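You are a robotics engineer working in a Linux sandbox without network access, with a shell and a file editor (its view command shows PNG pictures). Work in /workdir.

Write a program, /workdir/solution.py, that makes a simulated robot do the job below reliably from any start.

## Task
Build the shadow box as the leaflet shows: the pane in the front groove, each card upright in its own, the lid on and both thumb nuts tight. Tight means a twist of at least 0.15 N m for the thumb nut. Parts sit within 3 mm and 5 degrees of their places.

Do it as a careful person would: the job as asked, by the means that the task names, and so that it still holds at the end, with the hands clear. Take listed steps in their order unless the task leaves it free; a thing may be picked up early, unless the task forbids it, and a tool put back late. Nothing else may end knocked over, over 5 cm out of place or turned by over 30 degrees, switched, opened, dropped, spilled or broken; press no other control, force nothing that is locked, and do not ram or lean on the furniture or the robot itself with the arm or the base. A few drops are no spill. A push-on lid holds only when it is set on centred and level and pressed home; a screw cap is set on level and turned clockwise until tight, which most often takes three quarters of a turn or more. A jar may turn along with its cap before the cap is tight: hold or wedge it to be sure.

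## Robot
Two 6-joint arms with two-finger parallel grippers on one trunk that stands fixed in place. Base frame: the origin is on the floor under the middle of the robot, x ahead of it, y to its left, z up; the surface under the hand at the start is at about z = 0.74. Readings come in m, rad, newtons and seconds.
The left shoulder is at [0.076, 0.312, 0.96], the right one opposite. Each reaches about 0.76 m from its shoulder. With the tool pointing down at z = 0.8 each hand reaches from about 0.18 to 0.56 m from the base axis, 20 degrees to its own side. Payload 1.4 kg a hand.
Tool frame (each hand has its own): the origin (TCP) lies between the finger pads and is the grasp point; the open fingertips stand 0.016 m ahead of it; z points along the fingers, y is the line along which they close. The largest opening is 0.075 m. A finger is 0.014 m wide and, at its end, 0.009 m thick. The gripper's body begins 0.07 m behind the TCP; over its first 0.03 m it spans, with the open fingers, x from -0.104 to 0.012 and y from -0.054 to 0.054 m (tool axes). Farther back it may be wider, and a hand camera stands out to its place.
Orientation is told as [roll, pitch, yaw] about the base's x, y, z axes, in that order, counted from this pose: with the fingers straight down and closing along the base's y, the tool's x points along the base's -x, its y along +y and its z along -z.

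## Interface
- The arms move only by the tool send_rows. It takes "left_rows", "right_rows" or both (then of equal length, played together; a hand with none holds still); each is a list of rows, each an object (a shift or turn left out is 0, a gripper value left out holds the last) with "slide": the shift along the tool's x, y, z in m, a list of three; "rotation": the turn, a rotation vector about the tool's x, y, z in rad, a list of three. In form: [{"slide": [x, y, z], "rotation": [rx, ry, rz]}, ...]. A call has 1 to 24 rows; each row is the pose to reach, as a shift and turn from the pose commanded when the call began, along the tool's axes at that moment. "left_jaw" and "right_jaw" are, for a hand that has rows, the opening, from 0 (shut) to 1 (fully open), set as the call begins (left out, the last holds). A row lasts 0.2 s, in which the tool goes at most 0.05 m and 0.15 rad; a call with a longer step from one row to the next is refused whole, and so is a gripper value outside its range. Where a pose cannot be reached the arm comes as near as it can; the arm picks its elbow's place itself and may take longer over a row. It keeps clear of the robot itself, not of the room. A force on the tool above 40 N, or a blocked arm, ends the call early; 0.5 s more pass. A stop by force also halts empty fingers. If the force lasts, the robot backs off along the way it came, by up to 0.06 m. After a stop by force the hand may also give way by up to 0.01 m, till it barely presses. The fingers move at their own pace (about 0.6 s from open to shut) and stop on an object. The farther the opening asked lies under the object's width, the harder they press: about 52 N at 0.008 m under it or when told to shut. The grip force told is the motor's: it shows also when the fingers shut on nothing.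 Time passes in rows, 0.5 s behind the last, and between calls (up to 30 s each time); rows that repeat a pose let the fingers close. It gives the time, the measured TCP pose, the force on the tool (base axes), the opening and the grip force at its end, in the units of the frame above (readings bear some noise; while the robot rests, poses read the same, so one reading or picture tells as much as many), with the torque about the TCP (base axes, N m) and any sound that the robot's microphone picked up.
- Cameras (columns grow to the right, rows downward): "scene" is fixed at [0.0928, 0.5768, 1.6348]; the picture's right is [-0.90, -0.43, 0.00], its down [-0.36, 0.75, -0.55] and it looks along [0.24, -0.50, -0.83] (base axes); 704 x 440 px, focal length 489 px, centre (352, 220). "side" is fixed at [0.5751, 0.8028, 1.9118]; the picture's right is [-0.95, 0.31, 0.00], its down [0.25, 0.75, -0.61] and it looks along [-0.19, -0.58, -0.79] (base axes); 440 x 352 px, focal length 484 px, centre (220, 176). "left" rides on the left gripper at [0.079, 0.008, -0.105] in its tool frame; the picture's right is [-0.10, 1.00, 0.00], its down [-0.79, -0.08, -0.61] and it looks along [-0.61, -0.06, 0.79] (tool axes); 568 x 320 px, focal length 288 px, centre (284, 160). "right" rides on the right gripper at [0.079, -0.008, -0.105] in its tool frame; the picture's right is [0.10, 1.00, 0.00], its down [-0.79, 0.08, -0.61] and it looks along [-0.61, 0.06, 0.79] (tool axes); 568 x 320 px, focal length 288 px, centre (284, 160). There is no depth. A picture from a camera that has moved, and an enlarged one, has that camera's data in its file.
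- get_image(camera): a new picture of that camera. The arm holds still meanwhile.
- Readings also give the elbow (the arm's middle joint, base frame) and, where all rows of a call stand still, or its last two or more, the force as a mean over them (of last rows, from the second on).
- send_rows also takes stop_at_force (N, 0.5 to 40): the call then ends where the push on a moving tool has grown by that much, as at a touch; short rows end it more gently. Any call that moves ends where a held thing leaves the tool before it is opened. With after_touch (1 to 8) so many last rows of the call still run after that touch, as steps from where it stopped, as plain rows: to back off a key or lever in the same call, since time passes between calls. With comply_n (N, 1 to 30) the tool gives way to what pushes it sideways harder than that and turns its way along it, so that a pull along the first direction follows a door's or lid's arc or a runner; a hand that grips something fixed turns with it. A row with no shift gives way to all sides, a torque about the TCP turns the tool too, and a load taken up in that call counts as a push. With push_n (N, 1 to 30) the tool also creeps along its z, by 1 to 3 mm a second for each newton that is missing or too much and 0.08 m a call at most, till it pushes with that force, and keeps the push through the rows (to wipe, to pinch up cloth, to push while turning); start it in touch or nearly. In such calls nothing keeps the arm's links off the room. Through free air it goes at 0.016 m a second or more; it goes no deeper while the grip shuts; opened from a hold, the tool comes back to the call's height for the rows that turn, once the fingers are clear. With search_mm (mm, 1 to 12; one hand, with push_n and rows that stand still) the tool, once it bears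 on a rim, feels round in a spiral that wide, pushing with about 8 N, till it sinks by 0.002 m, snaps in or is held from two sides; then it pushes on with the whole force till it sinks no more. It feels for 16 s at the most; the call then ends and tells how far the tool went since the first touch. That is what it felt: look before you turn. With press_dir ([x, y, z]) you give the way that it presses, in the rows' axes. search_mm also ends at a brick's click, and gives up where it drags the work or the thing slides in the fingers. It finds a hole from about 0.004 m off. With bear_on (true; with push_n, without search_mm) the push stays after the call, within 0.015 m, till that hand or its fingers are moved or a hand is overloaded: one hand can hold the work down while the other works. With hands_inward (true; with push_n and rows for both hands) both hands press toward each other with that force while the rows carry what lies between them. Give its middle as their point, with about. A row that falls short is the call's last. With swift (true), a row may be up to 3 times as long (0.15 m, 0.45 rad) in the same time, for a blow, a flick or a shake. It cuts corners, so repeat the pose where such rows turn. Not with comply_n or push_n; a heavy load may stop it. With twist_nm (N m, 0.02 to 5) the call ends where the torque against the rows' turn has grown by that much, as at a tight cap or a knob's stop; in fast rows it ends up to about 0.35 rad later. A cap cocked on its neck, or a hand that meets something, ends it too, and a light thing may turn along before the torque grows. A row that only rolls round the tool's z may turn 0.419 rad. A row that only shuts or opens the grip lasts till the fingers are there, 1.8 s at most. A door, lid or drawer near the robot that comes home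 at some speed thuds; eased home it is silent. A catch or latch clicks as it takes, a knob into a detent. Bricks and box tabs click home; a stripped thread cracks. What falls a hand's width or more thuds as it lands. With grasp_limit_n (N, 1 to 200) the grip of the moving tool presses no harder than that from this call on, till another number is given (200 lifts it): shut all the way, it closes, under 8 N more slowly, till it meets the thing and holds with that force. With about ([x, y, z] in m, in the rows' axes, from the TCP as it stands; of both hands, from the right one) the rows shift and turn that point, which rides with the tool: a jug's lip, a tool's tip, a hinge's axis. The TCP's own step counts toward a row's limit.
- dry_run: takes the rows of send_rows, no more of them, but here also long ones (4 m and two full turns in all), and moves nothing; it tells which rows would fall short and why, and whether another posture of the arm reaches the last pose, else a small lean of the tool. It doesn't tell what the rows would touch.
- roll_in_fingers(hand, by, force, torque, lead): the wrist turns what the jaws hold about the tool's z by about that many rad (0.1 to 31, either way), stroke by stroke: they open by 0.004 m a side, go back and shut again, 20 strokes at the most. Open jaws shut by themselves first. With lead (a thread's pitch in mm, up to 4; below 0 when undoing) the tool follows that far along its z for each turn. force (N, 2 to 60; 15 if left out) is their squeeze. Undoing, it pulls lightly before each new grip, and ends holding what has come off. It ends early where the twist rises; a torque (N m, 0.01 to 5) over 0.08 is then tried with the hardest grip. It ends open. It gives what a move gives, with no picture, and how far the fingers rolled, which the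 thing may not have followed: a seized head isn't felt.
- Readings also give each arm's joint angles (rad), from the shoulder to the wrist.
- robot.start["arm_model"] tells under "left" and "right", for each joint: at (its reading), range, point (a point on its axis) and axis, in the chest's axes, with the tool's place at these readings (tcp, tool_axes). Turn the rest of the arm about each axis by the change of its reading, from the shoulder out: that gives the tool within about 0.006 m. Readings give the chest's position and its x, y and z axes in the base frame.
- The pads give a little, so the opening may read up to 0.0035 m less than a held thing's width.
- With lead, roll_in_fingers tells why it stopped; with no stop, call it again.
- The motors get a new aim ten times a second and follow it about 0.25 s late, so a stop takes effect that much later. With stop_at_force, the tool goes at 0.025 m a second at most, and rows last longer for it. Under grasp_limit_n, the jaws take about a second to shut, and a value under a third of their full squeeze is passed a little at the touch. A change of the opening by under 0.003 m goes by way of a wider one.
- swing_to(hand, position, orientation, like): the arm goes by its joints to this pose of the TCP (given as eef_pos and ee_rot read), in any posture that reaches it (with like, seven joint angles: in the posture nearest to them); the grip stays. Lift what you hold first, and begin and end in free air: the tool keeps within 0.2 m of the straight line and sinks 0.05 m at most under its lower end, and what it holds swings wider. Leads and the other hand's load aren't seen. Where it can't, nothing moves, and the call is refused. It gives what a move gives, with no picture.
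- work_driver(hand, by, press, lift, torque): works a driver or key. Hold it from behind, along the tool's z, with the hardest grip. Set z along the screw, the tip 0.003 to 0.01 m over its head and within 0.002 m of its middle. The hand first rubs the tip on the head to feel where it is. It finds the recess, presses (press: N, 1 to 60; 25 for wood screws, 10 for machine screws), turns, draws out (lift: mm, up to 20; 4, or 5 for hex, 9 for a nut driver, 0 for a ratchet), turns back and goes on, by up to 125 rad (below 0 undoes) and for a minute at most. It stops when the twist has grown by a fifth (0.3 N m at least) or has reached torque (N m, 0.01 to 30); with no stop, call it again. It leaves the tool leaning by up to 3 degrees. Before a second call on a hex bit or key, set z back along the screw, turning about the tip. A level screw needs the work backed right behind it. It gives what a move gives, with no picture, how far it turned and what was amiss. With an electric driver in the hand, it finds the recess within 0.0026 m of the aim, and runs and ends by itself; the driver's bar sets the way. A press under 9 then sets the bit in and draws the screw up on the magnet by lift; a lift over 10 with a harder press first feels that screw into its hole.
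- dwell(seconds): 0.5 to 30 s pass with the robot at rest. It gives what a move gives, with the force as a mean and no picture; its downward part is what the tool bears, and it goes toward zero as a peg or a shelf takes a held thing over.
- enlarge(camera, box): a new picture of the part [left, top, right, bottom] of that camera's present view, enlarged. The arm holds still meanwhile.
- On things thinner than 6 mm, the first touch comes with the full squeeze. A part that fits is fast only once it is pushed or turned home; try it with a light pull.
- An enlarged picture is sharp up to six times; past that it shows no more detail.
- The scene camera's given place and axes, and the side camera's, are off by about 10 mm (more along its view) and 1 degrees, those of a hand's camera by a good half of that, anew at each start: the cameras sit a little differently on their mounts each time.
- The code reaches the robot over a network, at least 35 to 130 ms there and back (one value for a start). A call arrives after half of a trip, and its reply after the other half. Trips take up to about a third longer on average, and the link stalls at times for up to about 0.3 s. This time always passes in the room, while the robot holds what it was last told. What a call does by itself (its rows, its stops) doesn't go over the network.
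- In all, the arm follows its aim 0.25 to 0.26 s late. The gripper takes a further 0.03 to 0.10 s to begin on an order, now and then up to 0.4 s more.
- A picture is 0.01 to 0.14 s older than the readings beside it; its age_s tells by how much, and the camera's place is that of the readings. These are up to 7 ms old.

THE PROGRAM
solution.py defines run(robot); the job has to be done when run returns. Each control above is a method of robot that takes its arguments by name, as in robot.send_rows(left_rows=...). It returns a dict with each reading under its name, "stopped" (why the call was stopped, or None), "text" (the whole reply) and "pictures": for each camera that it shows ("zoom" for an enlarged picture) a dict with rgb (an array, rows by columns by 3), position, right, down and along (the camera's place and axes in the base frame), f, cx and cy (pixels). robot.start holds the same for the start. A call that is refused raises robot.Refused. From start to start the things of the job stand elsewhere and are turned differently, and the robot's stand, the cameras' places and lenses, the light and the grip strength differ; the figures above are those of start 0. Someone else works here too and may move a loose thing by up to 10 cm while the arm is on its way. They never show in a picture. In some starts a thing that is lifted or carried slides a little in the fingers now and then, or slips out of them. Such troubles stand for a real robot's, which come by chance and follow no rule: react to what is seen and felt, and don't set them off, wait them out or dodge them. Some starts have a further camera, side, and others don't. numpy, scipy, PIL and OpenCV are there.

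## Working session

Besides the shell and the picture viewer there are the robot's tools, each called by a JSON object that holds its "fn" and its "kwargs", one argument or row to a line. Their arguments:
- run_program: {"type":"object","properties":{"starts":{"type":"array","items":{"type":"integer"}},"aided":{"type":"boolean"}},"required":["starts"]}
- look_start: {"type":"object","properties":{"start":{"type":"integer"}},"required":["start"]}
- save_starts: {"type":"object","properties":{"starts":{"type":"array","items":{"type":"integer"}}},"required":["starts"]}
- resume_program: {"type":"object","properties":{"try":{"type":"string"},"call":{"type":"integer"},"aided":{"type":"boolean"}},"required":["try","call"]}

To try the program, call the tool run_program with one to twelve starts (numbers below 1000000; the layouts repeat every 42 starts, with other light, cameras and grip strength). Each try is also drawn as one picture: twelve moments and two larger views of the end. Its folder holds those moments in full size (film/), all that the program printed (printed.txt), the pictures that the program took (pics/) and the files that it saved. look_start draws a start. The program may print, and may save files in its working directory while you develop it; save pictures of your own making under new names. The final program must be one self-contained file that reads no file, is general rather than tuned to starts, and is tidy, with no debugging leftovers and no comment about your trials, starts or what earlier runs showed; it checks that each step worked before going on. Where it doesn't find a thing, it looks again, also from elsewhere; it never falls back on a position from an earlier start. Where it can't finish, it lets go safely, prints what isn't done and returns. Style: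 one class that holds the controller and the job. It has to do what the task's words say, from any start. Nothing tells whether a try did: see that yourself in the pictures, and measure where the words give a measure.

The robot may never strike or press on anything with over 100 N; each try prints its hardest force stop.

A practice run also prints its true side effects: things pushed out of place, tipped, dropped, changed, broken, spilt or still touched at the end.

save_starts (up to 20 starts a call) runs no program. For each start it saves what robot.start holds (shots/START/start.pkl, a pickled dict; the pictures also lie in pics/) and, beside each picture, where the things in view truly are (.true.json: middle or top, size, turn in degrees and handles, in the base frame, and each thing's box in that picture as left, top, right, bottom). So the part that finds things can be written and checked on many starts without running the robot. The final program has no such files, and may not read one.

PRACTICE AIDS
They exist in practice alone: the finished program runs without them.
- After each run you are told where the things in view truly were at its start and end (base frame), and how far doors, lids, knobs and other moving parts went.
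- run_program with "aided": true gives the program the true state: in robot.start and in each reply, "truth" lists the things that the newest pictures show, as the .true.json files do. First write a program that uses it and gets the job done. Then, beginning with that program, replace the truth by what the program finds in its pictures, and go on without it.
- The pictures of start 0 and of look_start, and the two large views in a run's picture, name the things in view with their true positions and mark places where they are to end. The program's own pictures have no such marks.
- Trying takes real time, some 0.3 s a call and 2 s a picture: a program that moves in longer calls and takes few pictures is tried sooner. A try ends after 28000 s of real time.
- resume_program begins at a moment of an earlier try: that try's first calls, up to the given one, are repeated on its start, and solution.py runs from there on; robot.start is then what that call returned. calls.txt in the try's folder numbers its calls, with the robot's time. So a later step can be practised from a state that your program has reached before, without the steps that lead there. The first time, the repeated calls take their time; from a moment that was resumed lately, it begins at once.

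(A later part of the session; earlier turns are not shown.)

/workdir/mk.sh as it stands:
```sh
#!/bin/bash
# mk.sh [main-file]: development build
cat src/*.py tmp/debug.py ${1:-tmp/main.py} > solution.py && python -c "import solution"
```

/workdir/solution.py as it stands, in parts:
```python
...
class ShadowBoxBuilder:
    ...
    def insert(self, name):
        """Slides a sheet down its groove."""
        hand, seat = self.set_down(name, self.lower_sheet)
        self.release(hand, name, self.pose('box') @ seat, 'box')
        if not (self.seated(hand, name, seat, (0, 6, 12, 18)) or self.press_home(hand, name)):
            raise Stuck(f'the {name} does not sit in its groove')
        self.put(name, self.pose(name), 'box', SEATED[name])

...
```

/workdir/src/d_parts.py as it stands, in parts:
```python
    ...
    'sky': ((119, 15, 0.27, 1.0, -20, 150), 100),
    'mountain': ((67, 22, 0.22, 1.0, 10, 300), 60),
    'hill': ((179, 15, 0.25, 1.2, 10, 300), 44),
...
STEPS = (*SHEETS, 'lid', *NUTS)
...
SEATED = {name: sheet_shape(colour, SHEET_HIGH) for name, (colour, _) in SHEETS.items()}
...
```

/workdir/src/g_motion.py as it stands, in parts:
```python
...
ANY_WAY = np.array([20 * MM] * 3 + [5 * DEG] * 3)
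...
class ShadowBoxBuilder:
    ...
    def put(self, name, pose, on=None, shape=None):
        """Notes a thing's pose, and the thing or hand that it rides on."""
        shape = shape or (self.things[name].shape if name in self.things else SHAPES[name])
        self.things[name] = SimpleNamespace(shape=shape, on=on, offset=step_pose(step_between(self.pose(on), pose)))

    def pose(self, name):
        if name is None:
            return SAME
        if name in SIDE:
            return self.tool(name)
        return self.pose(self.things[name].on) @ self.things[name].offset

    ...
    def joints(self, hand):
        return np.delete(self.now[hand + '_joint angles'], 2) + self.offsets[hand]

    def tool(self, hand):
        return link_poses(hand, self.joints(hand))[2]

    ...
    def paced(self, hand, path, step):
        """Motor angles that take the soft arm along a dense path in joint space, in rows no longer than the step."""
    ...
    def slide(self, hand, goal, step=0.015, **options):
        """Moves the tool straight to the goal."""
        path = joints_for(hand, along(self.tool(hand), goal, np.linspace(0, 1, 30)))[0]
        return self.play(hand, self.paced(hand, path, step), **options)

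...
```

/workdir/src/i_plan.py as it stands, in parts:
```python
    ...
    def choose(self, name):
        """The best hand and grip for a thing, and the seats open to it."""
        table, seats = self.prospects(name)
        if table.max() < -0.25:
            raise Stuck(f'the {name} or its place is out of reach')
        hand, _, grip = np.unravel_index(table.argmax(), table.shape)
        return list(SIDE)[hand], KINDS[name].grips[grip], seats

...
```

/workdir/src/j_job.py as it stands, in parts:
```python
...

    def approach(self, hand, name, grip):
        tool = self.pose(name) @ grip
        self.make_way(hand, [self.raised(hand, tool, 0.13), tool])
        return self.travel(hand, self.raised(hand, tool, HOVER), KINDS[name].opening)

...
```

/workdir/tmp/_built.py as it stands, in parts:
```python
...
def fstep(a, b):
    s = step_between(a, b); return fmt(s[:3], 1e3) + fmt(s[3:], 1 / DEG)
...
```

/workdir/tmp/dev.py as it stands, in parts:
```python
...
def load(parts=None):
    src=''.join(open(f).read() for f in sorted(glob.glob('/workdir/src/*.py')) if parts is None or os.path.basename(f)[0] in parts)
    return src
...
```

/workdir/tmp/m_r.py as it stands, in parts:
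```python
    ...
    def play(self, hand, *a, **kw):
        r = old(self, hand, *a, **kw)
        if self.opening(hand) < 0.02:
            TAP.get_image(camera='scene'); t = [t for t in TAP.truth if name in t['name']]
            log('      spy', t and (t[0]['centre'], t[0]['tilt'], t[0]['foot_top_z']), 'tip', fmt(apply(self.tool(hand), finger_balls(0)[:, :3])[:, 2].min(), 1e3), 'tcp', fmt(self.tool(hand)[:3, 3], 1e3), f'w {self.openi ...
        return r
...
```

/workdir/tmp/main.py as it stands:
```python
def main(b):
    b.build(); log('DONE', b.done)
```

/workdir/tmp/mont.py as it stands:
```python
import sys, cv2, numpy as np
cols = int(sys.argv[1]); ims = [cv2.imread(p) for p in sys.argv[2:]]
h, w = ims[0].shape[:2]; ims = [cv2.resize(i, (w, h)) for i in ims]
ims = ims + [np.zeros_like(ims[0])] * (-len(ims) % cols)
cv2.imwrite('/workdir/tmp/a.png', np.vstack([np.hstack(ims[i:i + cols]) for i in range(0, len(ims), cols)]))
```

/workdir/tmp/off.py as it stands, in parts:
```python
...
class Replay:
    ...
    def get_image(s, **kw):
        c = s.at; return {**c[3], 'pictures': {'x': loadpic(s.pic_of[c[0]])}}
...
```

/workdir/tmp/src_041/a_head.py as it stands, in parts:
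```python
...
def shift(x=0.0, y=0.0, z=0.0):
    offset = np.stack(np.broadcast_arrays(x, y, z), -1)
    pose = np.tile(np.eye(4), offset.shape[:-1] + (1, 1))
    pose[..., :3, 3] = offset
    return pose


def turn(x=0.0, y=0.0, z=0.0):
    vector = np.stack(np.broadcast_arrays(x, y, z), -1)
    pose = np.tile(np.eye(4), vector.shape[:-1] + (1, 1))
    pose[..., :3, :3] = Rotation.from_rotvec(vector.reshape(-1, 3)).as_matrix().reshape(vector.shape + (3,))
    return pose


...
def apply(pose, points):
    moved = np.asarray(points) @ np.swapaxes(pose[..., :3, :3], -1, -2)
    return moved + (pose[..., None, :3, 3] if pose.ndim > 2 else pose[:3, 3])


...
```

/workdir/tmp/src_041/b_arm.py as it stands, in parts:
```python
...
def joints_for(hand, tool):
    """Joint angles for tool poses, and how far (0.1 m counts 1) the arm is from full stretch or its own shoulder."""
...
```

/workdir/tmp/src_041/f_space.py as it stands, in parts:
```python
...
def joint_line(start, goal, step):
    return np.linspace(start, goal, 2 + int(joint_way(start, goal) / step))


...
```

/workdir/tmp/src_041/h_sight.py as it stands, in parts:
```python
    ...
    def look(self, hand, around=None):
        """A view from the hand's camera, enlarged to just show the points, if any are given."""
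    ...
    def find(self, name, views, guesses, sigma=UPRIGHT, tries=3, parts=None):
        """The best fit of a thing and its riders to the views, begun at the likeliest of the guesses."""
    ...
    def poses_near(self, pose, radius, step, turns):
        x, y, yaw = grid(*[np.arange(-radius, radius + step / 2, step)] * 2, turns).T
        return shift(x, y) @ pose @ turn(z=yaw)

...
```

View /workdir/tmp/a.png

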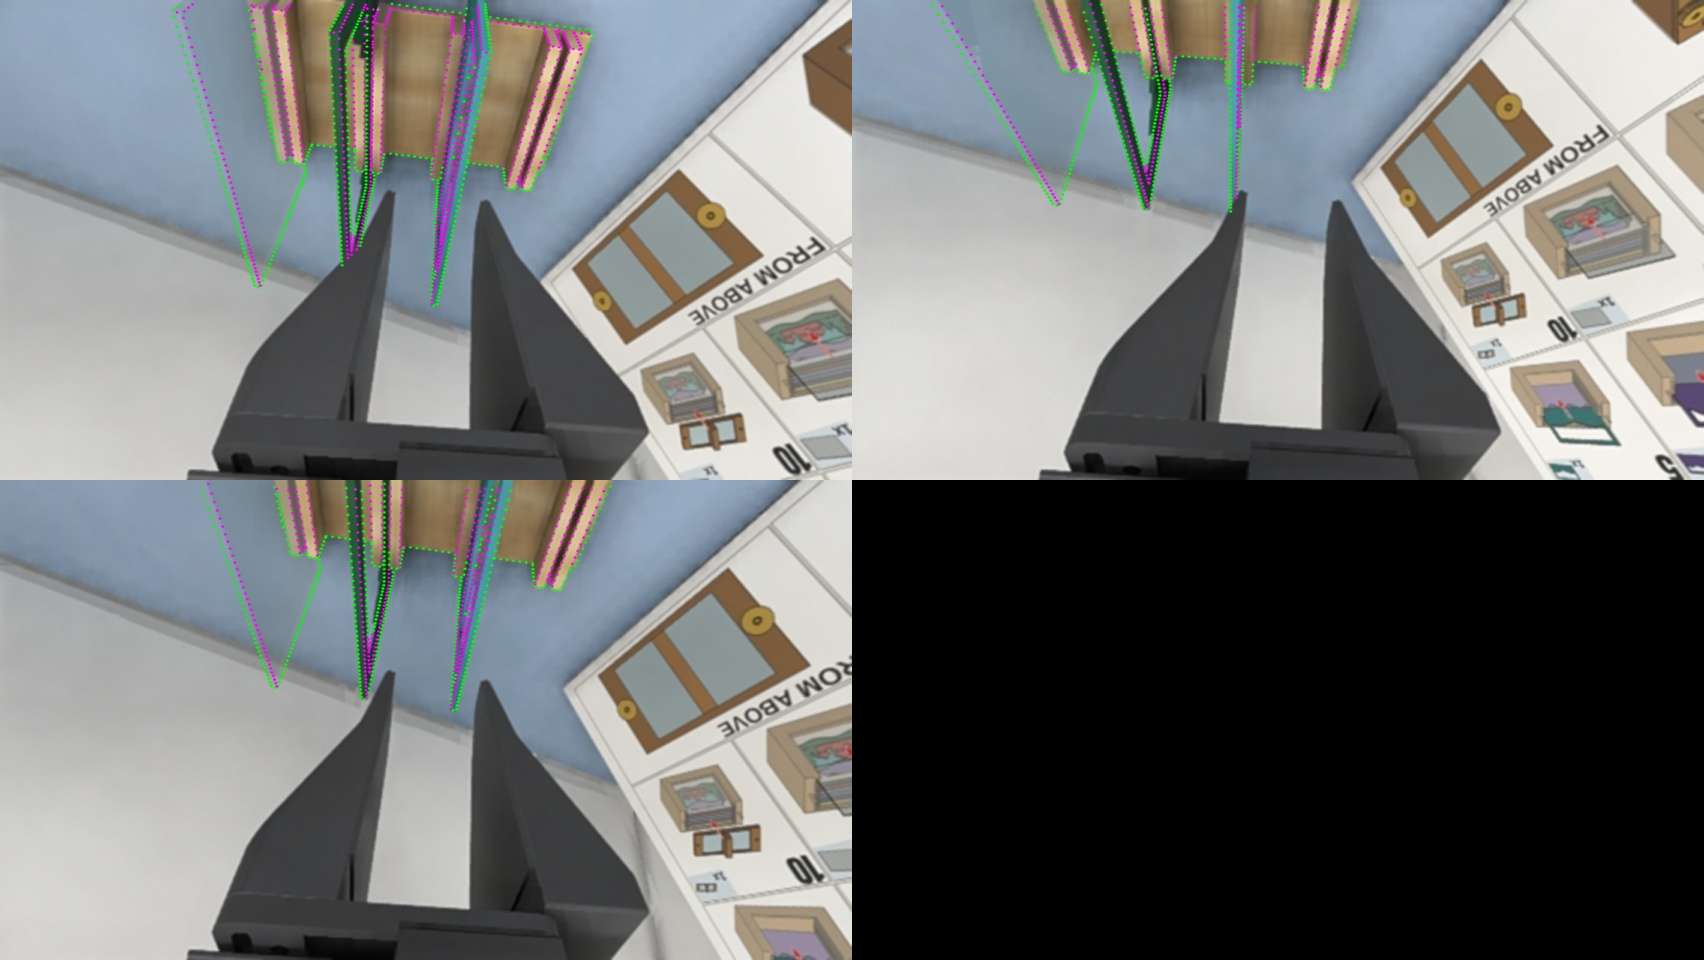

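```bash
cd /workdir && ./mk.sh && cat > tmp/q.py <<'E'
import pickle, numpy as np, sys
sys.path.insert(0,'.')
import solution as S
from solution import *
states, calls = pickle.load(open('runs/045_start383/dump.pkl','rb'))[:2]
for c in calls:
    for t in c[3].get('truth', []):
        if 'leaflet' in t['name'] and c[0] in (45,247,257): print(c[0], t)
        if 'holder' in t['name'] and c[0] in (45,144,162,165,168,247,257,259): print(c[0], t['name'], t['centre'], t['yaw'], t['tilt'])
for c in calls:
    if 243<=c[0]<=258 or 160<=c[0]<=166:
        r=c[3]
        if 'right_eef_pos' in r: print(c[0], c[1], r['right_eef_pos'], r['right_ee_rot'], r['right_joint angles'], r['right_ft_force'], r['right_elbow'])
print(states[45]['offsets'])
E
python tmp/q.py; ls runs/045_start383/film | head -20
```

```text
45 card holder [0.57, 0.09, 0.754] -96.0 0
144 card holder [0.551, -0.328, 0.754] -67.0 0
144 card holder [0.564, 0.074, 0.754] -118.0 0
162 card holder [0.554, -0.327, 0.754] -67.0 0
162 card holder [0.564, 0.074, 0.754] -118.0 0
165 card holder [0.554, -0.327, 0.754] -67.0 0
165 card holder [0.564, 0.074, 0.754] -118.0 0
168 card holder [0.554, -0.327, 0.754] -67.0 0
168 card holder [0.564, 0.074, 0.754] -118.0 0
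247 card holder [0.554, -0.327, 0.754] -67.0 0
247 {'name': 'shadow box leaflet', 'centre': [0.804, -0.208, 0.873], 'size': [0.42, 0.193, 0.265], 'yaw': -84.0, 'tilt': 0, 'foot_top_z': [0.74, 1.005]}
247 card holder [0.564, 0.074, 0.754] -118.0 0
257 card holder [0.554, -0.327, 0.754] -67.0 0
257 {'name': 'shadow box leaflet', 'centre': [0.804, -0.208, 0.873], 'size': [0.42, 0.193, 0.265], 'yaw': -84.0, 'tilt': 0, 'foot_top_z': [0.74, 1.005]}
257 card holder [0.564, 0.074, 0.754] -118.0 0
259 card holder [0.554, -0.327, 0.754] -67.0 0
259 card holder [0.564, 0.074, 0.754] -118.0 0
160 send_rows [0.587, -0.2618, 0.9276] [0.349, -0.04, -1.718] [0.021, 0.693, 0.0, 1.15, 0.962, 1.665, 1.714] [1.5, -0.3, 1.2] [0.2472, -0.2974, 1.1642]
161 send_rows [0.5869, -0.2616, 0.9277] [0.349, -0.04, -1.718] [0.021, 0.693, 0.0, 1.15, 0.962, 1.665, 1.714] [2.0, 0.2, 0.5] [0.2461, -0.2928, 1.1629]
164 send_rows [0.6149, -0.2812, 0.9044] [0.075, -0.735, -1.192] [0.168, 1.08, 0.0, 0.557, 1.225, 2.262, 1.23] [-4.5, -0.8, -1.1] [0.3075, -0.258, 1.0835]
166 send_rows [0.525, -0.3057, 0.9058] [0.059, -0.092, -0.379] [-0.052, 0.922, 0.0, 0.775, 1.34, 1.545, 0.325] [-1.4, -0.2, -0.6] [0.2902, -0.3123, 1.1203]
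243 send_rows [0.383, -0.117, 0.9505] [-0.021, -0.805, 0.616] [0.496, -0.122, 0.0, 2.229, 0.234, 1.504, -0.084] [-0.2, 0.9, -2.3] [0.0504, -0.3053, 1.2219]
246 send_rows [0.5675, -0.2911, 0.9106] [0.077, -0.201, -1.133] [-0.01, 0.997, 0.0, 0.609, 1.379, 1.717, 1.103] [-5.6, -0.3, -1.8] [0.3011, -0.303, 1.104]
248 send_rows [0.5882, -0.2947, 0.8851] [0.099, -0.22, -1.152] [-0.014, 1.1, 0.0, 0.515, 1.344, 1.728, 1.112] [-4.2, 0.4, -1.1] [0.3134, -0.3034, 1.0805]
249 send_rows [0.6028, -0.2958, 0.884] [0.143, -0.243, -1.166] [-0.016, 1.131, 0.0, 0.464, 1.314, 1.73, 1.115] [-4.5, -0.5, -2.2] [0.3169, -0.3033, 1.073]
250 send_rows [0.6084, -0.2951, 0.8818] [0.159, -0.25, -1.171] [-0.014, 1.145, 0.0, 0.449, 1.299, 1.73, 1.115] [-14.5, 0.7, -4.0] [0.3189, -0.3057, 1.0691]
251 send_rows [0.608, -0.2951, 0.887] [0.164, -0.252, -1.172] [-0.014, 1.138, 0.0, 0.443, 1.306, 1.73, 1.115] [-5.5, -0.9, -1.2] [0.3187, -0.3054, 1.0712]
252 send_rows [0.6119, -0.2952, 0.8849] [0.176, -0.258, -1.173] [-0.014, 1.138, 0.0, 0.454, 1.283, 1.731, 1.115] [-4.3, -0.3, 0.2] [0.3187, -0.3054, 1.0712]
253 send_rows [0.6126, -0.2958, 0.8768] [0.168, -0.254, -1.173] [-0.016, 1.162, 0.0, 0.435, 1.286, 1.73, 1.115] [-20.9, -0.3, -7.3] [0.3209, -0.3057, 1.0627]
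254 send_rows [0.6072, -0.2962, 0.8597] [0.131, -0.239, -1.164] [-0.016, 1.178, 0.0, 0.468, 1.276, 1.733, 1.115] [5.0, 0.9, -0.1] [0.3215, -0.3062, 1.0628]
255 send_rows [0.6066, -0.2954, 0.85] [0.118, -0.232, -1.161] [-0.016, 1.197, 0.0, 0.466, 1.271, 1.73, 1.115] [5.0, -0.1, 0.3] [0.3272, -0.3027, 1.0571]
256 send_rows [0.5847, -0.2897, 0.916] [0.073, -0.38, -1.157] [0.049, 1.028, 0.0, 0.531, 1.368, 1.895, 1.157] [4.5, -0.1, 0.0] [0.3078, -0.2901, 1.0974]
258 send_rows [0.5593, -0.3112, 0.9057] [-0.031, -0.345, -1.127] [0.009, 0.991, 0.0, 0.637, 1.393, 1.895, 1.122] [4.3, 0.2, 0.7] [0.2996, -0.2968, 1.1068]
{'left': array([ 0.0768,  0.0027, -0.0112, -0.0549,  0.0698, -0.0712]), 'right': array([-0.0486,  0.0004,  0.0147,  0.0511,  0.0082,  0.0446])}
00_0s.png
01_30s.png
02_56s.png
03_123s.png
04_163s.png
05_201s.png
06_254s.png
07_295s.png
08_354s.png
09_471s.png
10_537s.png
11_583s.png
```

```bash
cd /workdir && cat > tmp/q.py <<'E'
import pickle, numpy as np, sys
sys.path.insert(0,'.')
import solution as S
from solution import *
states, calls = pickle.load(open('runs/045_start383/dump.pkl','rb'))[:2]
for c in calls:
    if 243<=c[0]<=260:
        r=c[3]
        if 'right_eef_pos' in r:
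            print(c[0], c[1], c[2], r['left_eef_pos'], r['left_joint angles'], r['left_ft_force'], r['right_wrist_torque'])
            if c[0] in (246,248,249,250): print(r['text'][:600])
for k in sorted(states):
    if 235<k<262: print(k, states[k]['aim']['right'], states[k]['sag']['right'])
E
python tmp/q.py; ls runs/045_start383/pics | sed -n 60,90p
```

```text
243 send_rows {'right_rows': 5} [0.2305, 0.0362, 1.0267] [0.667, -0.408, 0.0, 2.248, 0.674, 1.194, 1.721] [0.8, -0.2, -0.6] [0.07, -0.01, 0.0]
246 send_rows {'right_jaw': 0.37333333333333335, 'right_rows': 15} [0.2305, 0.0362, 1.0268] [0.667, -0.408, 0.0, 2.248, 0.674, 1.194, 1.721] [1.0, 0.2, 0.5] [-0.04, 0.01, 0.04]
t: 392.7
left_eef_pos: [0.2305, 0.0362, 1.0268]
left_ee_rot: [-0.618, 0.393, 0.802]
left_ft_force: [1.0, 0.2, 0.5]
left_wrist_torque: [-0.03, -0.01, 0.02]
left_grip_width: 0.0751
left_finger_force: 0.0
left_joint angles: [0.667, -0.408, 0.0, 2.248, 0.674, 1.194, 1.721]
left_elbow: [-0.0069, 0.3525, 1.2006]
right_eef_pos: [0.5675, -0.2911, 0.9106]
right_ee_rot: [0.077, -0.201, -1.133]
right_ft_force: [-5.6, -0.3, -1.8]
right_wrist_torque: [-0.04, 0.01, 0.04]
right_grip_width: 0.028
right_finger_force: 0.0
right_joint angles: [-0.01, 0.997, 0.0, 0.609, 1.379, 1.717, 1.103]
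right_elbow: [0.3011, 
248 send_rows {'stop_at_force': 20, 'right_rows': 3} [0.2305, 0.0362, 1.0268] [0.667, -0.408, 0.0, 2.248, 0.675, 1.192, 1.721] [0.8, -0.4, 0.0] [-0.01, -0.11, 0.02]
t: 396.9
left_eef_pos: [0.2305, 0.0362, 1.0268]
left_ee_rot: [-0.618, 0.393, 0.802]
left_ft_force: [0.8, -0.4, 0.0]
left_wrist_torque: [-0.02, 0.01, 0.04]
left_grip_width: 0.0751
left_finger_force: 0.0
left_joint angles: [0.667, -0.408, 0.0, 2.248, 0.675, 1.192, 1.721]
left_elbow: [-0.0069, 0.3525, 1.2006]
right_eef_pos: [0.5882, -0.2947, 0.8851]
right_ee_rot: [0.099, -0.22, -1.152]
right_ft_force: [-4.2, 0.4, -1.1]
right_wrist_torque: [-0.01, -0.11, 0.02]
right_grip_width: 0.028
right_finger_force: 0.1
right_joint angles: [-0.014, 1.1, 0.0, 0.515, 1.344, 1.728, 1.112]
right_elbow: [0.3134, -0
249 send_rows {'stop_at_force': 20, 'right_rows': 1} [0.2305, 0.0362, 1.0268] [0.667, -0.408, 0.0, 2.248, 0.675, 1.192, 1.721] [0.5, -0.6, -0.5] [0.0, -0.4, -0.01]
t: 397.7
left_eef_pos: [0.2305, 0.0362, 1.0268]
left_ee_rot: [-0.618, 0.393, 0.802]
left_ft_force: [0.5, -0.6, -0.5]
left_wrist_torque: [0.01, 0.01, 0.04]
left_grip_width: 0.0751
left_finger_force: 0.1
left_joint angles: [0.667, -0.408, 0.0, 2.248, 0.675, 1.192, 1.721]
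left_elbow: [-0.0069, 0.3525, 1.2006]
right_eef_pos: [0.6028, -0.2958, 0.884]
right_ee_rot: [0.143, -0.243, -1.166]
right_ft_force: [-4.5, -0.5, -2.2]
right_wrist_torque: [0.0, -0.4, -0.01]
right_grip_width: 0.028
right_finger_force: 0.0
right_joint angles: [-0.016, 1.131, 0.0, 0.464, 1.314, 1.73, 1.115]
right_elbow: [0.3169, -0
250 send_rows {'stop_at_force': 20, 'right_rows': 1} [0.2305, 0.0362, 1.0268] [0.667, -0.408, 0.0, 2.248, 0.675, 1.192, 1.721] [0.1, -0.9, -0.8] [-0.01, -0.59, 0.02]
t: 398.4
left_eef_pos: [0.2305, 0.0362, 1.0268]
left_ee_rot: [-0.618, 0.393, 0.802]
left_ft_force: [0.1, -0.9, -0.8]
left_wrist_torque: [-0.01, -0.04, 0.01]
left_grip_width: 0.0751
left_finger_force: 0.0
left_joint angles: [0.667, -0.408, 0.0, 2.248, 0.675, 1.192, 1.721]
left_elbow: [-0.0069, 0.3525, 1.2006]
right_eef_pos: [0.6084, -0.2951, 0.8818]
right_ee_rot: [0.159, -0.25, -1.171]
right_ft_force: [-14.5, 0.7, -4.0]
right_wrist_torque: [-0.01, -0.59, 0.02]
right_grip_width: 0.028
right_finger_force: 0.2
right_joint angles: [-0.014, 1.145, 0.0, 0.449, 1.299, 1.73, 1.115]
right_elbow: [0.3189
251 send_rows {'stop_at_force': 20, 'right_rows': 1} [0.2305, 0.0362, 1.0268] [0.667, -0.408, 0.0, 2.248, 0.675, 1.192, 1.721] [-0.4, -0.9, -0.3] [-0.03, -0.61, 0.02]
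252 send_rows {'stop_at_force': 12, 'right_rows': 2} [0.2305, 0.0361, 1.0269] [0.667, -0.408, 0.0, 2.248, 0.674, 1.194, 1.721] [-0.8, -0.3, 0.2] [0.01, -0.05, -0.02]
253 send_rows {'right_rows': 1} [0.2305, 0.0361, 1.0269] [0.667, -0.408, 0.0, 2.248, 0.674, 1.194, 1.721] [0.6, 0.0, -0.4] [0.02, -0.34, 0.02]
254 send_rows {'right_jaw': 0.37333333333333335, 'right_rows': 2} [0.2304, 0.0361, 1.0269] [0.667, -0.408, 0.0, 2.248, 0.674, 1.194, 1.721] [-0.5, 0.0, -0.7] [0.01, 0.02, 0.01]
255 send_rows {'right_rows': 1} [0.2304, 0.036, 1.0269] [0.667, -0.408, 0.0, 2.248, 0.674, 1.194, 1.721] [-0.5, -0.2, 0.6] [-0.01, 0.05, 0.01]
256 send_rows {'right_jaw': 0.37333333333333335, 'right_rows': 4} [0.2305, 0.0361, 1.0269] [0.667, -0.408, 0.0, 2.248, 0.674, 1.194, 1.721] [-1.3, -0.2, 0.5] [0.05, -0.24, 0.0]
258 send_rows {'right_jaw': 0.37333333333333335, 'right_rows': 1} [0.2305, 0.0361, 1.0269] [0.667, -0.408, 0.0, 2.248, 0.674, 1.194, 1.721] [0.3, -0.1, -0.6] [0.01, -0.01, -0.04]
260 send_rows {'stop_at_force': 20, 'right_rows': 3} [0.2305, 0.0361, 1.0269] [0.667, -0.408, 0.0, 2.248, 0.674, 1.194, 1.721] [0.1, 0.3, -0.2] [0.0, 0.06, 0.01]
238 [ 0.4922 -0.0821  2.3243  0.0979  1.5009 -0.0833] [ 0.      0.0035  0.0003 -0.008   0.0019 -0.002 ]
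243 [ 0.4961 -0.1315  2.2356  0.2361  1.5077 -0.084 ] [-0.0006 -0.001   0.0021 -0.0039  0.0044 -0.0013]
253 [-0.0142  1.1588  0.4228  1.3445  1.7325  1.1173] [ 0.0005  0.0124 -0.0245  0.0604  0.0018  0.0023]
128_right.png
143_zoom.json
143_zoom.png
144_right.json
144_right.png
150_zoom.json
150_zoom.png
151_right.json
151_right.png
154_zoom.json
154_zoom.png
155_right.json
155_right.png
157_zoom.json
157_zoom.png
158_right.json
158_right.png
162_zoom.json
162_zoom.png
163_right.json
163_right.png
166_right.json
166_right.png
180_scene.json
180_scene.png
185_right.json
185_right.png
186_scene.json
186_scene.png
188_right.json
188_right.png
```

```bash
cd /workdir && grep -n "" runs/045_start383/calls.txt | sed -n 246,262p | cut -c1-600; python - <<'E'
import json,glob
for f in sorted(glob.glob('runs/045_start383/pics/2[456]*_right.json')):
    d=json.load(open(f)); print(f, {k:d[k] for k in d if k in ('position','along','age_s')})
E
```

```text
246:246 392.7 s send_rows
247:247 392.8 s get_image
248:248 396.9 s send_rows
249:249 397.7 s send_rows
250:250 398.4 s send_rows
251:251 399.2 s send_rows
252:252 400.2 s send_rows
253:253 401.0 s send_rows
254:254 401.9 s send_rows
255:255 402.9 s send_rows
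256:256 404.6 s send_rows
257:257 404.7 s get_image
258:258 406.5 s send_rows
259:259 406.6 s get_image
260:260 408.8 s send_rows
261:261 409.5 s send_rows
262:262 410.3 s send_rows
runs/045_start383/pics/242_right.json {'position': [0.4307, -0.0655, 0.9622], 'along': [0.6265, 0.7117, -0.318], 'age_s': 0.099}
runs/045_start383/pics/245_right.json {'position': [0.5245, -0.0602, 0.9281], 'along': [0.4012, 0.9094, -0.1093], 'age_s': 0.084}
runs/045_start383/pics/254_right.json {'position': [0.2725, -0.2052, 1.0186], 'along': [0.7767, 0.6173, -0.1253], 'age_s': 0.071}
runs/045_start383/pics/261_right.json {'position': [0.2776, -0.1976, 0.9856], 'along': [0.7859, 0.6078, -0.114], 'age_s': 0.098}
runs/045_start383/pics/264_right.json {'position': [0.2758, -0.1987, 0.9698], 'along': [0.7857, 0.6082, -0.1135], 'age_s': 0.093}
runs/045_start383/pics/267_right.json {'position': [0.2773, -0.1983, 0.9352], 'along': [0.7857, 0.6082, -0.1128], 'age_s': 0.076}
```

```bash
cd /workdir && python tmp/mont.py 2 runs/045_start383/film/08_354s.png runs/045_start383/film/09_471s.png runs/045_start383/film/06_254s.png runs/045_start383/film/07_295s.png
```

```text
(no output)
```

View /workdir/tmp/a.png

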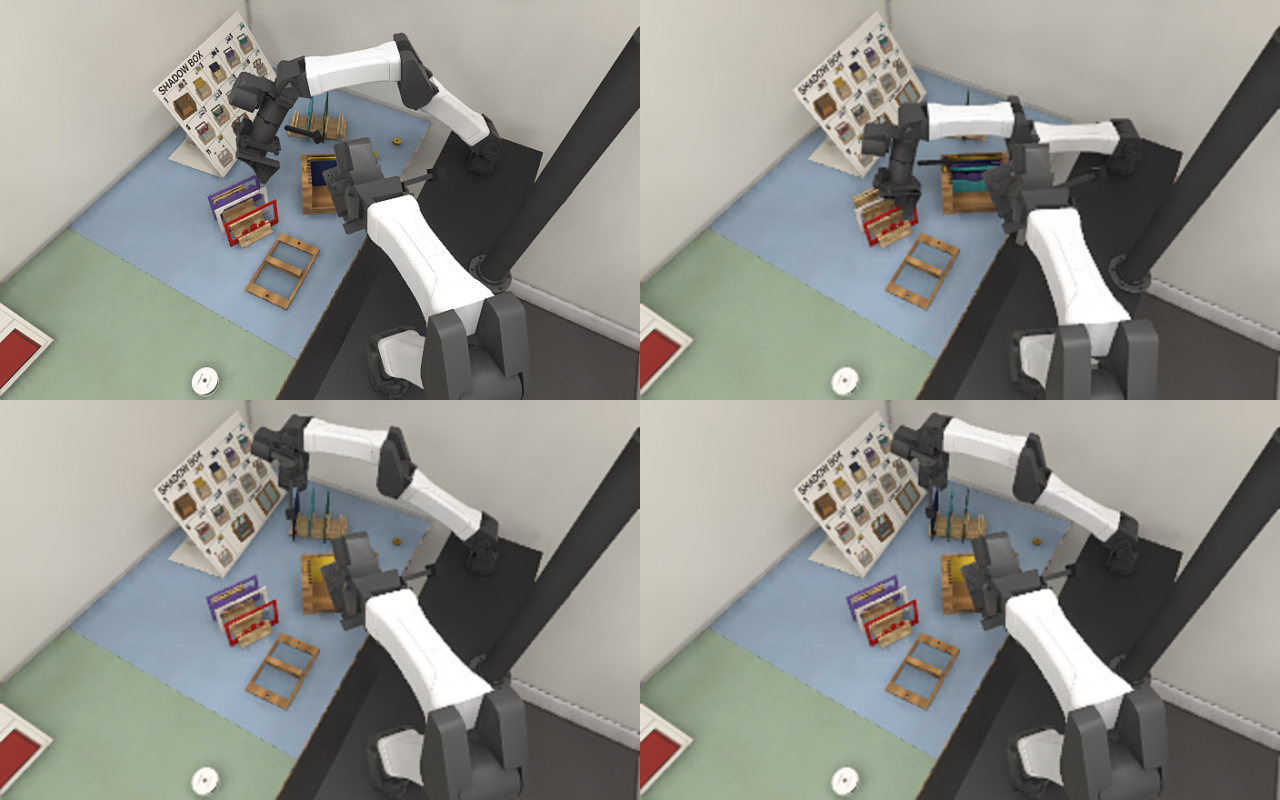

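```bash
cd /workdir && cat > tmp/m_p.py <<'E'
RESUME=('045_start383',243)
def show(b, tag):
    r=b.now; print(tag, r['right_joint angles'], 'aim', b.aim['right'].round(3), r['right_ft_force'], r['right_wrist_torque'], r['right_eef_pos'])
def main(b):
    name='hill'; b.done=list(STEPS[:3])
    b.put('mountain', b.pose('mountain'), 'box', SEATED['mountain'])
    hand, grip, seats = b.choose(name)
    print(hand, grip[:3,3])
    b.approach(hand, name, grip); show(b,'approach')
    p0=b.pose('pane holder')
    for k in range(3):
        v=b.look(hand); f=b.find('pane holder',[v],b.poses_near(p0,0.03,0.005,np.array([0.])), ANY_WAY); print(f.share, fstep(p0,f.pose), v.image.shape)
        b.now=TAP.dwell(seconds=0.5); show(b,'dwell')
    TAP.get_image(camera='scene')
    goal=shift(0.0165,-0.0044,-0.0274)@b.tool(hand)
    for k in range(3):
        b.slide(hand, goal, stop_at_force=20); show(b,'slide')
        v=b.look(hand); f=b.find('pane holder',[v],b.poses_near(p0,0.03,0.005,np.array([0.])), ANY_WAY); print(f.share, fstep(p0,f.pose))
    TAP.get_image(camera='scene')
E
./mk.sh tmp/m_p.py; grep -n "^24[0-6] " runs/045_start383/log.txt | cut -c1-140
```

```text
269:240   381s   find box [239] share 0.68 n 552 [-1.9 -0.6 1.5][0.4 -0.3 -0.3] 0.3s
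270:240   381s   find box [240] share 0.64 n 408 [0.6 0.7 0.2][-0.1 0.1 -0.1] 0.2s
271:240   381s   find right [240, 239] share 0.58 n 288 [0.1 0.0 -0.2][-0.3 -0.1 0.2] 0.3s
272:240   381s   ALIGN True [-0.8 -0.5 55.3][-0.4 0.2 -0.0] mid believed [-0.7 -0.2 55.2] true [-0.5 0.0 54.0] tilt 0
273:241   384s     slide r [-0.5 0.2 -29.2] left [-0.2 -1.4 0.1][0.4 -0.1 -0.0] F [-2.4 -0.3 0.6] w 1.7
274:243   387s     slide r [0.0 0.0 60.0] left [2.2 0.9 -2.9][-0.1 0.2 0.1] F [-0.2 0.9 -2.3] w 16.2
275:245   387s   find box [244] share 0.67 n 778 [-2.5 -1.4 1.0][0.5 -0.3 -0.1] 0.5s
276:245   387s   find box [245] share 0.67 n 438 [-0.2 -1.0 -0.4][0.1 0.2 0.3] 0.3s
277:245   387s   find mountain [245, 244] share 0.64 n 239 [0.7 -0.1 0.2][-0.2 0.2 0.3] 0.2s
278:245   387s   find mountain [245, 244] share 0.64 n 239 [0.7 -0.1 0.2][-0.2 0.2 0.2] 0.2s
279:245   387s   find mountain [245, 244] share 0.64 n 239 [0.6 -0.1 0.2][-0.2 0.2 0.2] 0.1s
280:245   387s   find mountain [245, 244] share 0.24 n 99 [0.5 -0.8 9.2][-1.1 0.1 0.4] 0.1s
281:245   387s   INSPECT mountain [0.8 -0.1 0.4] true [-0.5 0.0 0.0] yaw -148.0 tilt 0 box [0.379, -0.106] -148.0
282:245   387s GRASP hill right [-28 0 102] tilt -10
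283:246   393s     travel r [0.551 -0.316 0.905] left [-2.4 -0.7 -1.1] room 0.13 free 42 w 28.0
```

{"fn": "resume_program", "kwargs": {
  "try": "045_start383",
  "call": 243,
  "aided": true
}}

```text
start 383: the program ran to its end; ended at 409 s after 18 calls; force stops 4, the hardest at 40 N; side effects: sb sky is still touched; picture: runs/046_start383/film.png
truly, at the start (base frame, m): box frame middle [0.413, -0.094, 0.808], turned -140.0 degrees; front pane middle [0.484, -0.356, 0.796], turned -67.0 degrees; snow card middle [0.546, 0.093, 0.796], turned -96.0 degrees; fir card middle [0.528, -0.338, 0.796], turned -67.0 degrees; village card middle [0.498, 0.097, 0.796], turned -96.0 degrees; hill card middle [0.573, -0.319, 0.796], turned -67.0 degrees; mountain card middle [0.593, 0.088, 0.796], turned -96.0 degrees; sky card middle [0.617, -0.3, 0.796], turned -67.0 degrees; backing card middle [0.641, 0.083, 0.796], turned -96.0 degrees; frame lid middle [0.382, 0.156, 0.753], turned 93.0 degrees; thumb nut middle [0.347, -0.298, 0.747], turned 48.0 degrees; thumb nut middle [0.307, -0.389, 0.747], turned 126.0 degrees; ribbon reel middle [0.385, 0.455, 0.749], turned -80.0 degrees; red mailer right inner wall middle [0.393, 0.585, 0.741], turned to -0.0 degrees (shut 90.0, open 0.0); red mailer right wall top middle [0.393, 0.615, 0.741], turned to -0.0 degrees (shut 90.0, open 0.0); red mailer right front ear middle [0.315, 0.655, 0.741], turned to -0.0 degrees (shut 90.0, open 0.0)
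truly, at the end (base frame, m): box frame middle [0.379, -0.105, 0.808], turned -148.0 degrees; front pane middle [0.484, -0.356, 0.796], turned -67.0 degrees; snow card middle [0.542, 0.087, 0.796], turned -118.0 degrees; fir card middle [0.528, -0.337, 0.796], turned -67.0 degrees; village card middle [0.499, 0.108, 0.796], turned -118.0 degrees; hill card middle [0.573, -0.319, 0.796], turned -67.0 degrees; mountain card middle [0.584, 0.065, 0.796], turned -118.0 degrees; sky card middle [0.618, -0.299, 0.796], turned -67.0 degrees; backing card middle [0.402, -0.141, 0.873], turned -148.0 degrees; frame lid middle [0.382, 0.156, 0.753], turned 93.0 degrees; thumb nut middle [0.347, -0.298, 0.747], turned 48.0 degrees; thumb nut middle [0.307, -0.389, 0.747], turned 126.0 degrees; card holder middle [0.551, -0.328, 0.754], turned -67.0 degrees; shadow box leaflet middle [0.804, -0.208, 0.873], turned -84.0 degrees; card holder middle [0.563, 0.076, 0.754], turned -118.0 degrees
truly, parts that move: red mailer right inner wall turns from 90 (shut) to 0 (open) degrees: -0 at the start, -0 to -0 on the way, -0 at the end; red mailer right wall top turns from 90 (shut) to 0 (open) degrees: -0 at the start, -0 to -0 on the way, -0 at the end; red mailer right front ear turns from 90 (shut) to 0 (open) degrees: -0 at the start, -0 to -0 on the way, -0 at the end
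right [-0.0278  0.      0.1018]
approach [-0.01, 1.004, 0.0, 0.599, 1.382, 1.721, 1.1] aim [-0.011  1.01   0.59   1.399  1.723  1.109] [-3.4, -0.2, -1.4] [0.03, -0.07, 0.02] [0.5681, -0.2915, 0.9102]
0.5977688535061665 [1.5 -0.7 0.9][-0.2 -0.5 -0.0] (320, 568, 3)
dwell [-0.012, 1.011, 0.0, 0.579, 1.379, 1.721, 1.1] aim [-0.011  1.01   0.59   1.399  1.723  1.109] [-5.1, -0.2, -0.2] [-0.02, -0.15, -0.01] [0.5722, -0.292, 0.9118]
0.6174898557629716 [1.9 -2.2 0.0][-0.5 -0.3 -0.1] (320, 568, 3)
dwell [-0.012, 1.011, 0.0, 0.579, 1.379, 1.721, 1.1] aim [-0.011  1.01   0.59   1.399  1.723  1.109] [-5.0, 0.9, -0.7] [0.02, -0.14, -0.01] [0.5722, -0.2921, 0.9118]
0.6146945767941673 [1.7 -2.3 0.1][-0.5 -0.2 -0.1] (320, 568, 3)
dwell [-0.012, 1.011, 0.0, 0.579, 1.379, 1.721, 1.101] aim [-0.011  1.01   0.59   1.399  1.723  1.109] [-3.1, -0.2, -0.2] [0.01, -0.12, 0.02] [0.5723, -0.2921, 0.9117]
slide [-0.021, 1.148, 0.0, 0.469, 1.248, 1.681, 1.114] aim [-0.021  1.148  0.469  1.248  1.681  1.114] [-29.8, 1.4, -11.5] [0.01, 0.04, -0.01] [0.6161, -0.2901, 0.877]
0.612640800379582 [6.2 15.1 8.2][1.3 -1.2 0.1]
slide [-0.017, 1.159, 0.0, 0.452, 1.285, 1.716, 1.105] aim [-0.017  1.159  0.452  1.285  1.716  1.105] [-17.8, 1.3, -7.8] [0.0, -0.04, -0.02] [0.6096, -0.2944, 0.8742]
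0.6178570294302309 [4.8 8.8 4.3][0.1 -0.6 0.1]
slide [-0.016, 1.162, 0.0, 0.459, 1.281, 1.716, 1.105] aim [-0.016  1.162  0.459  1.281  1.716  1.105] [-27.9, 0.4, -5.5] [0.01, -0.05, 0.01] [0.6089, -0.2937, 0.8704]
0.6353708644117909 [4.0 8.7 3.2][0.0 -0.6 0.2]
```

```bash
cd /workdir && cat runs/046_start383/log.txt | cut -c1-420 | grep -v "find"; ls runs/046_start383/pics runs/046_start383/film
```

```text
244   388s   ! send_rows | right hand out of reach, approached as far as the arm can: row 12 (row 12: joint 4 at its end (1 is at the shoulder); short by 0.02 m and 0.122 rad) stops so far: 2, the hardest at 40 N
245   389s   ! swing_to | stops so far: 2, the hardest at 40 N
247   393s     travel r [0.551 -0.316 0.905] left [-3.1 0.0 -0.2] room 0.13 free 41 w 27.9
249   395s   ! dwell | stops so far: 2, the hardest at 40 N
251   397s   ! dwell | stops so far: 2, the hardest at 40 N
253   400s   ! dwell | stops so far: 2, the hardest at 40 N
255   402s   ! send_rows | stops so far: 3, the hardest at 40 N stopped in row 3 (right hand): the force on the tool passed its limit at 40 N (the readings are from after the stop); the commanded pose is now the measured one
255   402s     slide r [16.5 -4.4 -27.4] left [3.3 -26.0 -13.1][6.2 0.4 -2.1] F [-29.8 1.4 -11.5] w 27.9
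257   405s   ! send_rows | stops so far: 3, the hardest at 40 N stopped in row 2 (right hand): the force on the tool changed by as much as was asked; the commanded pose now lies on the row's line, as far along as the tool got
257   405s     slide r [-27.8 -3.9 8.3] left [3.9 -18.3 -14.1][3.8 1.5 -1.2] F [-17.8 1.3 -7.8] w 27.9
259   408s   ! send_rows | stops so far: 4, the hardest at 40 N stopped in row 2 (right hand): the force on the tool passed its limit at 40 N (the readings are from after the stop); the commanded pose is now the measured one
259   408s     slide r [-20.6 -0.4 11.0] left [2.5 -17.6 -17.0][3.5 1.3 -1.0] F [-27.9 0.4 -5.5] w 27.9
261   408s end real 21s cpu 10s
runs/046_start383/film:
00_0s.png
01_16s.png
02_36s.png
03_90s.png
04_109s.png
05_136s.png
06_172s.png
07_213s.png
08_252s.png
09_323s.png
10_382s.png
11_409s.png

runs/046_start383/pics:
281_right.json
281_right.png
283_right.json
283_right.png
285_right.json
285_right.png
287_scene.json
287_scene.png
289_right.json
289_right.png
291_right.json
291_right.png
293_right.json
293_right.png
294_scene.json
294_scene.png
```

View /workdir/runs/046_start383/film.png

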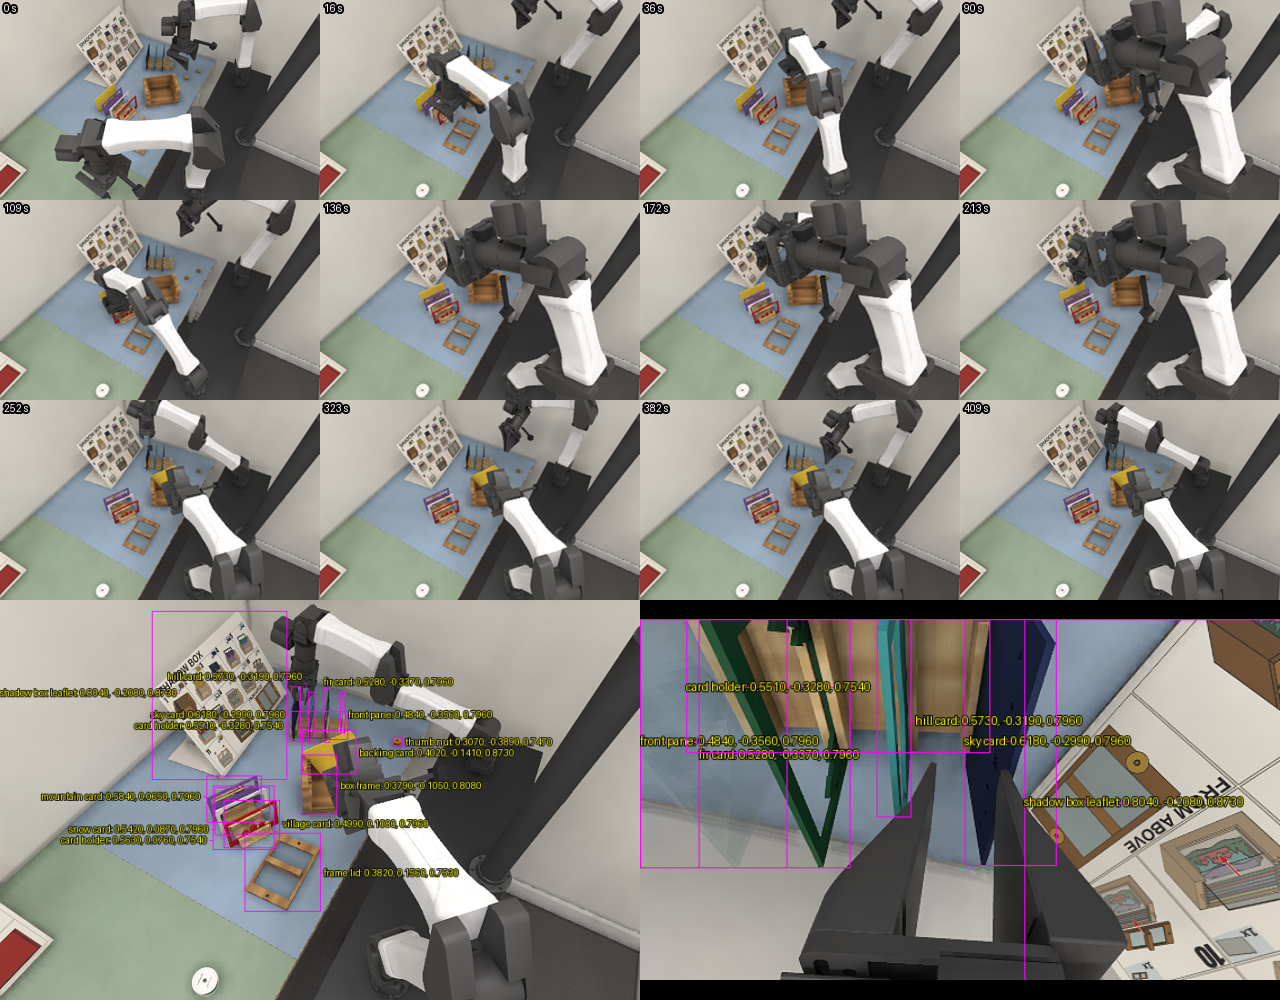

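```bash
cd /workdir && cat > tmp/m_p.py <<'E'
def show(b, tag):
    r=b.now; q=np.delete(r['right_joint angles'],2); print(tag, q, 'aim', b.aim['right'].round(3), r['right_ft_force'], r['right_wrist_torque'], r['stopped'], 'out of reach' in r['text'], round(r['t'],1))
def main(b):
    hand='right'; b.unseen=[]
    for bearing in (0.4, -0.01):
        q0=np.array([bearing,1.01,0.59,1.399,1.723,1.109])
        for opts in ({}, {'stop_at_force':20}):
            b.play(hand, b.paced(hand, joint_line(b.joints(hand), q0-[0,.15,-.1,0,0,0], 0.004), 0.035), 0.028)
            b.play(hand, b.paced(hand, joint_line(b.joints(hand), q0, 0.004), 0.035), 0.028); show(b,'start')
            goal=shift(*apply(turn(z=bearing),[0.0165,-0.0044,-0.0274]))@b.tool(hand)
            if bearing<0: goal=shift(z=0.008)@goal
            print('goal joints', joints_for(hand, goal))
            for k in range(2):
                b.slide(hand, goal, **opts); show(b,'slide')
                print('   ', fstep(b.tool(hand), goal))
    b.play(hand, b.paced(hand, joint_line(b.joints(hand), q0-[0,.3,-.1,0,0,0], 0.004), 0.035), 0.028)
E
./mk.sh tmp/m_p.py
```

```text
(no output)
```

{"fn": "run_program", "kwargs": {
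  "starts": [383],
  "aided": true
}}

```text
start 383: the program ran to its end; ended at 22 s after 17 calls; force stops 3, the hardest at 40 N; side effects: none; picture: runs/047_start383/film.png
truly, at the start (base frame, m): box frame middle [0.413, -0.094, 0.808], turned -140.0 degrees; front pane middle [0.484, -0.356, 0.796], turned -67.0 degrees; snow card middle [0.546, 0.093, 0.796], turned -96.0 degrees; fir card middle [0.528, -0.338, 0.796], turned -67.0 degrees; village card middle [0.498, 0.097, 0.796], turned -96.0 degrees; hill card middle [0.573, -0.319, 0.796], turned -67.0 degrees; mountain card middle [0.593, 0.088, 0.796], turned -96.0 degrees; sky card middle [0.617, -0.3, 0.796], turned -67.0 degrees; backing card middle [0.641, 0.083, 0.796], turned -96.0 degrees; frame lid middle [0.382, 0.156, 0.753], turned 93.0 degrees; thumb nut middle [0.347, -0.298, 0.747], turned 48.0 degrees; thumb nut middle [0.307, -0.389, 0.747], turned 126.0 degrees; ribbon reel middle [0.385, 0.455, 0.749], turned -80.0 degrees; red mailer right inner wall middle [0.393, 0.585, 0.741], turned to -0.0 degrees (shut 90.0, open 0.0); red mailer right wall top middle [0.393, 0.615, 0.741], turned to -0.0 degrees (shut 90.0, open 0.0); red mailer right front ear middle [0.315, 0.655, 0.741], turned to -0.0 degrees (shut 90.0, open 0.0)
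truly, at the end (base frame, m): box frame middle [0.413, -0.094, 0.808], turned -140.0 degrees; front pane middle [0.484, -0.356, 0.796], turned -67.0 degrees; snow card middle [0.546, 0.093, 0.796], turned -96.0 degrees; fir card middle [0.528, -0.337, 0.796], turned -67.0 degrees; village card middle [0.498, 0.097, 0.796], turned -96.0 degrees; hill card middle [0.573, -0.319, 0.796], turned -67.0 degrees; mountain card middle [0.593, 0.088, 0.796], turned -96.0 degrees; sky card middle [0.618, -0.299, 0.796], turned -67.0 degrees; backing card middle [0.641, 0.083, 0.796], turned -96.0 degrees; frame lid middle [0.382, 0.156, 0.753], turned 93.0 degrees; thumb nut middle [0.347, -0.298, 0.747], turned 48.0 degrees; thumb nut middle [0.307, -0.389, 0.747], turned 126.0 degrees; ribbon reel middle [0.385, 0.455, 0.749], turned -80.0 degrees; card holder middle [0.551, -0.328, 0.754], turned -67.0 degrees; red mailer right inner wall middle [0.393, 0.585, 0.741], turned to -0.0 degrees (shut 90.0, open 0.0); red mailer right wall top middle [0.393, 0.615, 0.741], turned to -0.0 degrees (shut 90.0, open 0.0)
truly, parts that move: red mailer right inner wall turns from 90 (shut) to 0 (open) degrees: -0 at the start, -0 to -0 on the way, -0 at the end; red mailer right wall top turns from 90 (shut) to 0 (open) degrees: -0 at the start, -0 to -0 on the way, -0 at the end; red mailer right front ear turns from 90 (shut) to 0 (open) degrees: -0 at the start, -0 to -0 on the way, -0 at the end
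26 0.482 1.347 1.717 1.101] aim [0.39  1.127 0.474 1.415 1.721 1.099] [3.0, 1.3, -0.3] [0.08, -0.22, -0.02] None False 5.0
    [3.8 -8.8 -4.2][2.0 1.0 -0.6]
start [0.396 1.007 0.592 1.395 1.721 1.103] aim [0.4   1.007 0.591 1.416 1.727 1.112] [3.4, 1.8, 0.9] [0.02, -0.05, 0.05] None False 7.2
goal joints (array([0.3876, 1.1489, 0.4276, 1.4163, 1.7198, 1.0946]), np.float64(0.022636918920335702))
slide [0.393 1.168 0.393 1.295 1.721 1.103] aim [0.389 1.147 0.428 1.435 1.724 1.1  ] [-17.5, -6.4, -6.6] [0.29, -0.63, -0.02] None False 9.1
    [12.1 -32.2 -5.7][6.9 3.5 -1.3]
slide [0.393 1.185 0.454 1.26  1.721 1.103] aim [0.393 1.185 0.454 1.26  1.721 1.103] [-21.9, -9.1, -7.8] [-0.06, 0.0, -0.02] stopped in row 2 (right hand): the force on the tool passed its limit at 40 N (the readings are from after the stop); the commanded pose is now the measured one False 9.9
    [4.6 -24.5 -27.4][4.8 2.4 -1.0]
start [-0.016  0.962  0.648  1.4    1.719  1.103] aim [-0.008  1.006  0.61   1.425  1.729  1.114] [3.0, 0.4, 1.4] [-0.02, 0.02, 0.0] None False 12.8
goal joints (array([-0.0244,  1.1077,  0.4468,  1.4543,  1.7179,  1.0945]), np.float64(0.02750600757838506))
slide [-0.023  1.073  0.48   1.347  1.717  1.103] aim [-0.02   1.118  0.452  1.479  1.726  1.101] [-7.6, 0.3, -1.4] [0.01, -0.47, 0.0] None False 13.8
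    [10.9 -22.0 5.7][5.5 2.7 -1.3]
slide [-0.023  1.098  0.447  1.33   1.717  1.103] aim [-0.021  1.13   0.441  1.493  1.726  1.098] [-3.4, 0.5, -1.4] [-0.01, -0.69, -0.01] None False 14.6
    [13.6 -29.2 0.2][6.8 3.4 -1.5]
start [-0.01   1.009  0.569  1.384  1.721  1.107] aim [-0.006  1.022  0.598  1.459  1.732  1.111] [0.2, -0.3, -0.8] [0.01, -0.42, 0.05] None False 16.5
goal joints (array([-0.0185,  1.2166,  0.2402,  1.504 ,  1.7195,  1.0986]), np.float64(-0.011532947324439657))
slide [-0.024  1.154  0.482  1.241  1.663  1.121] aim [-0.024  1.154  0.482  1.241  1.663  1.121] [-36.5, -0.2, -10.0] [0.01, 0.01, 0.02] stopped in row 2 (right hand): the force on the tool passed its limit at 40 N (the readings are from after the stop); the commanded pose is now the measured one False 19.0
    [-1.0 -20.7 -29.6][5.6 -0.7 -2.2]
slide [-0.023  1.164  0.473  1.264  1.665  1.119] aim [-0.023  1.164  0.473  1.264  1.665  1.119] [-3.6, -0.7, -3.3] [0.01, 0.07, -0.01] stopped in row 2 (right hand): the force on the tool passed its limit at 40 N (the readings are from after the stop); the commanded pose is now the measured one False 20.8
    [-3.4 -16.5 -31.6][4.4 -1.2 -1.8]
```

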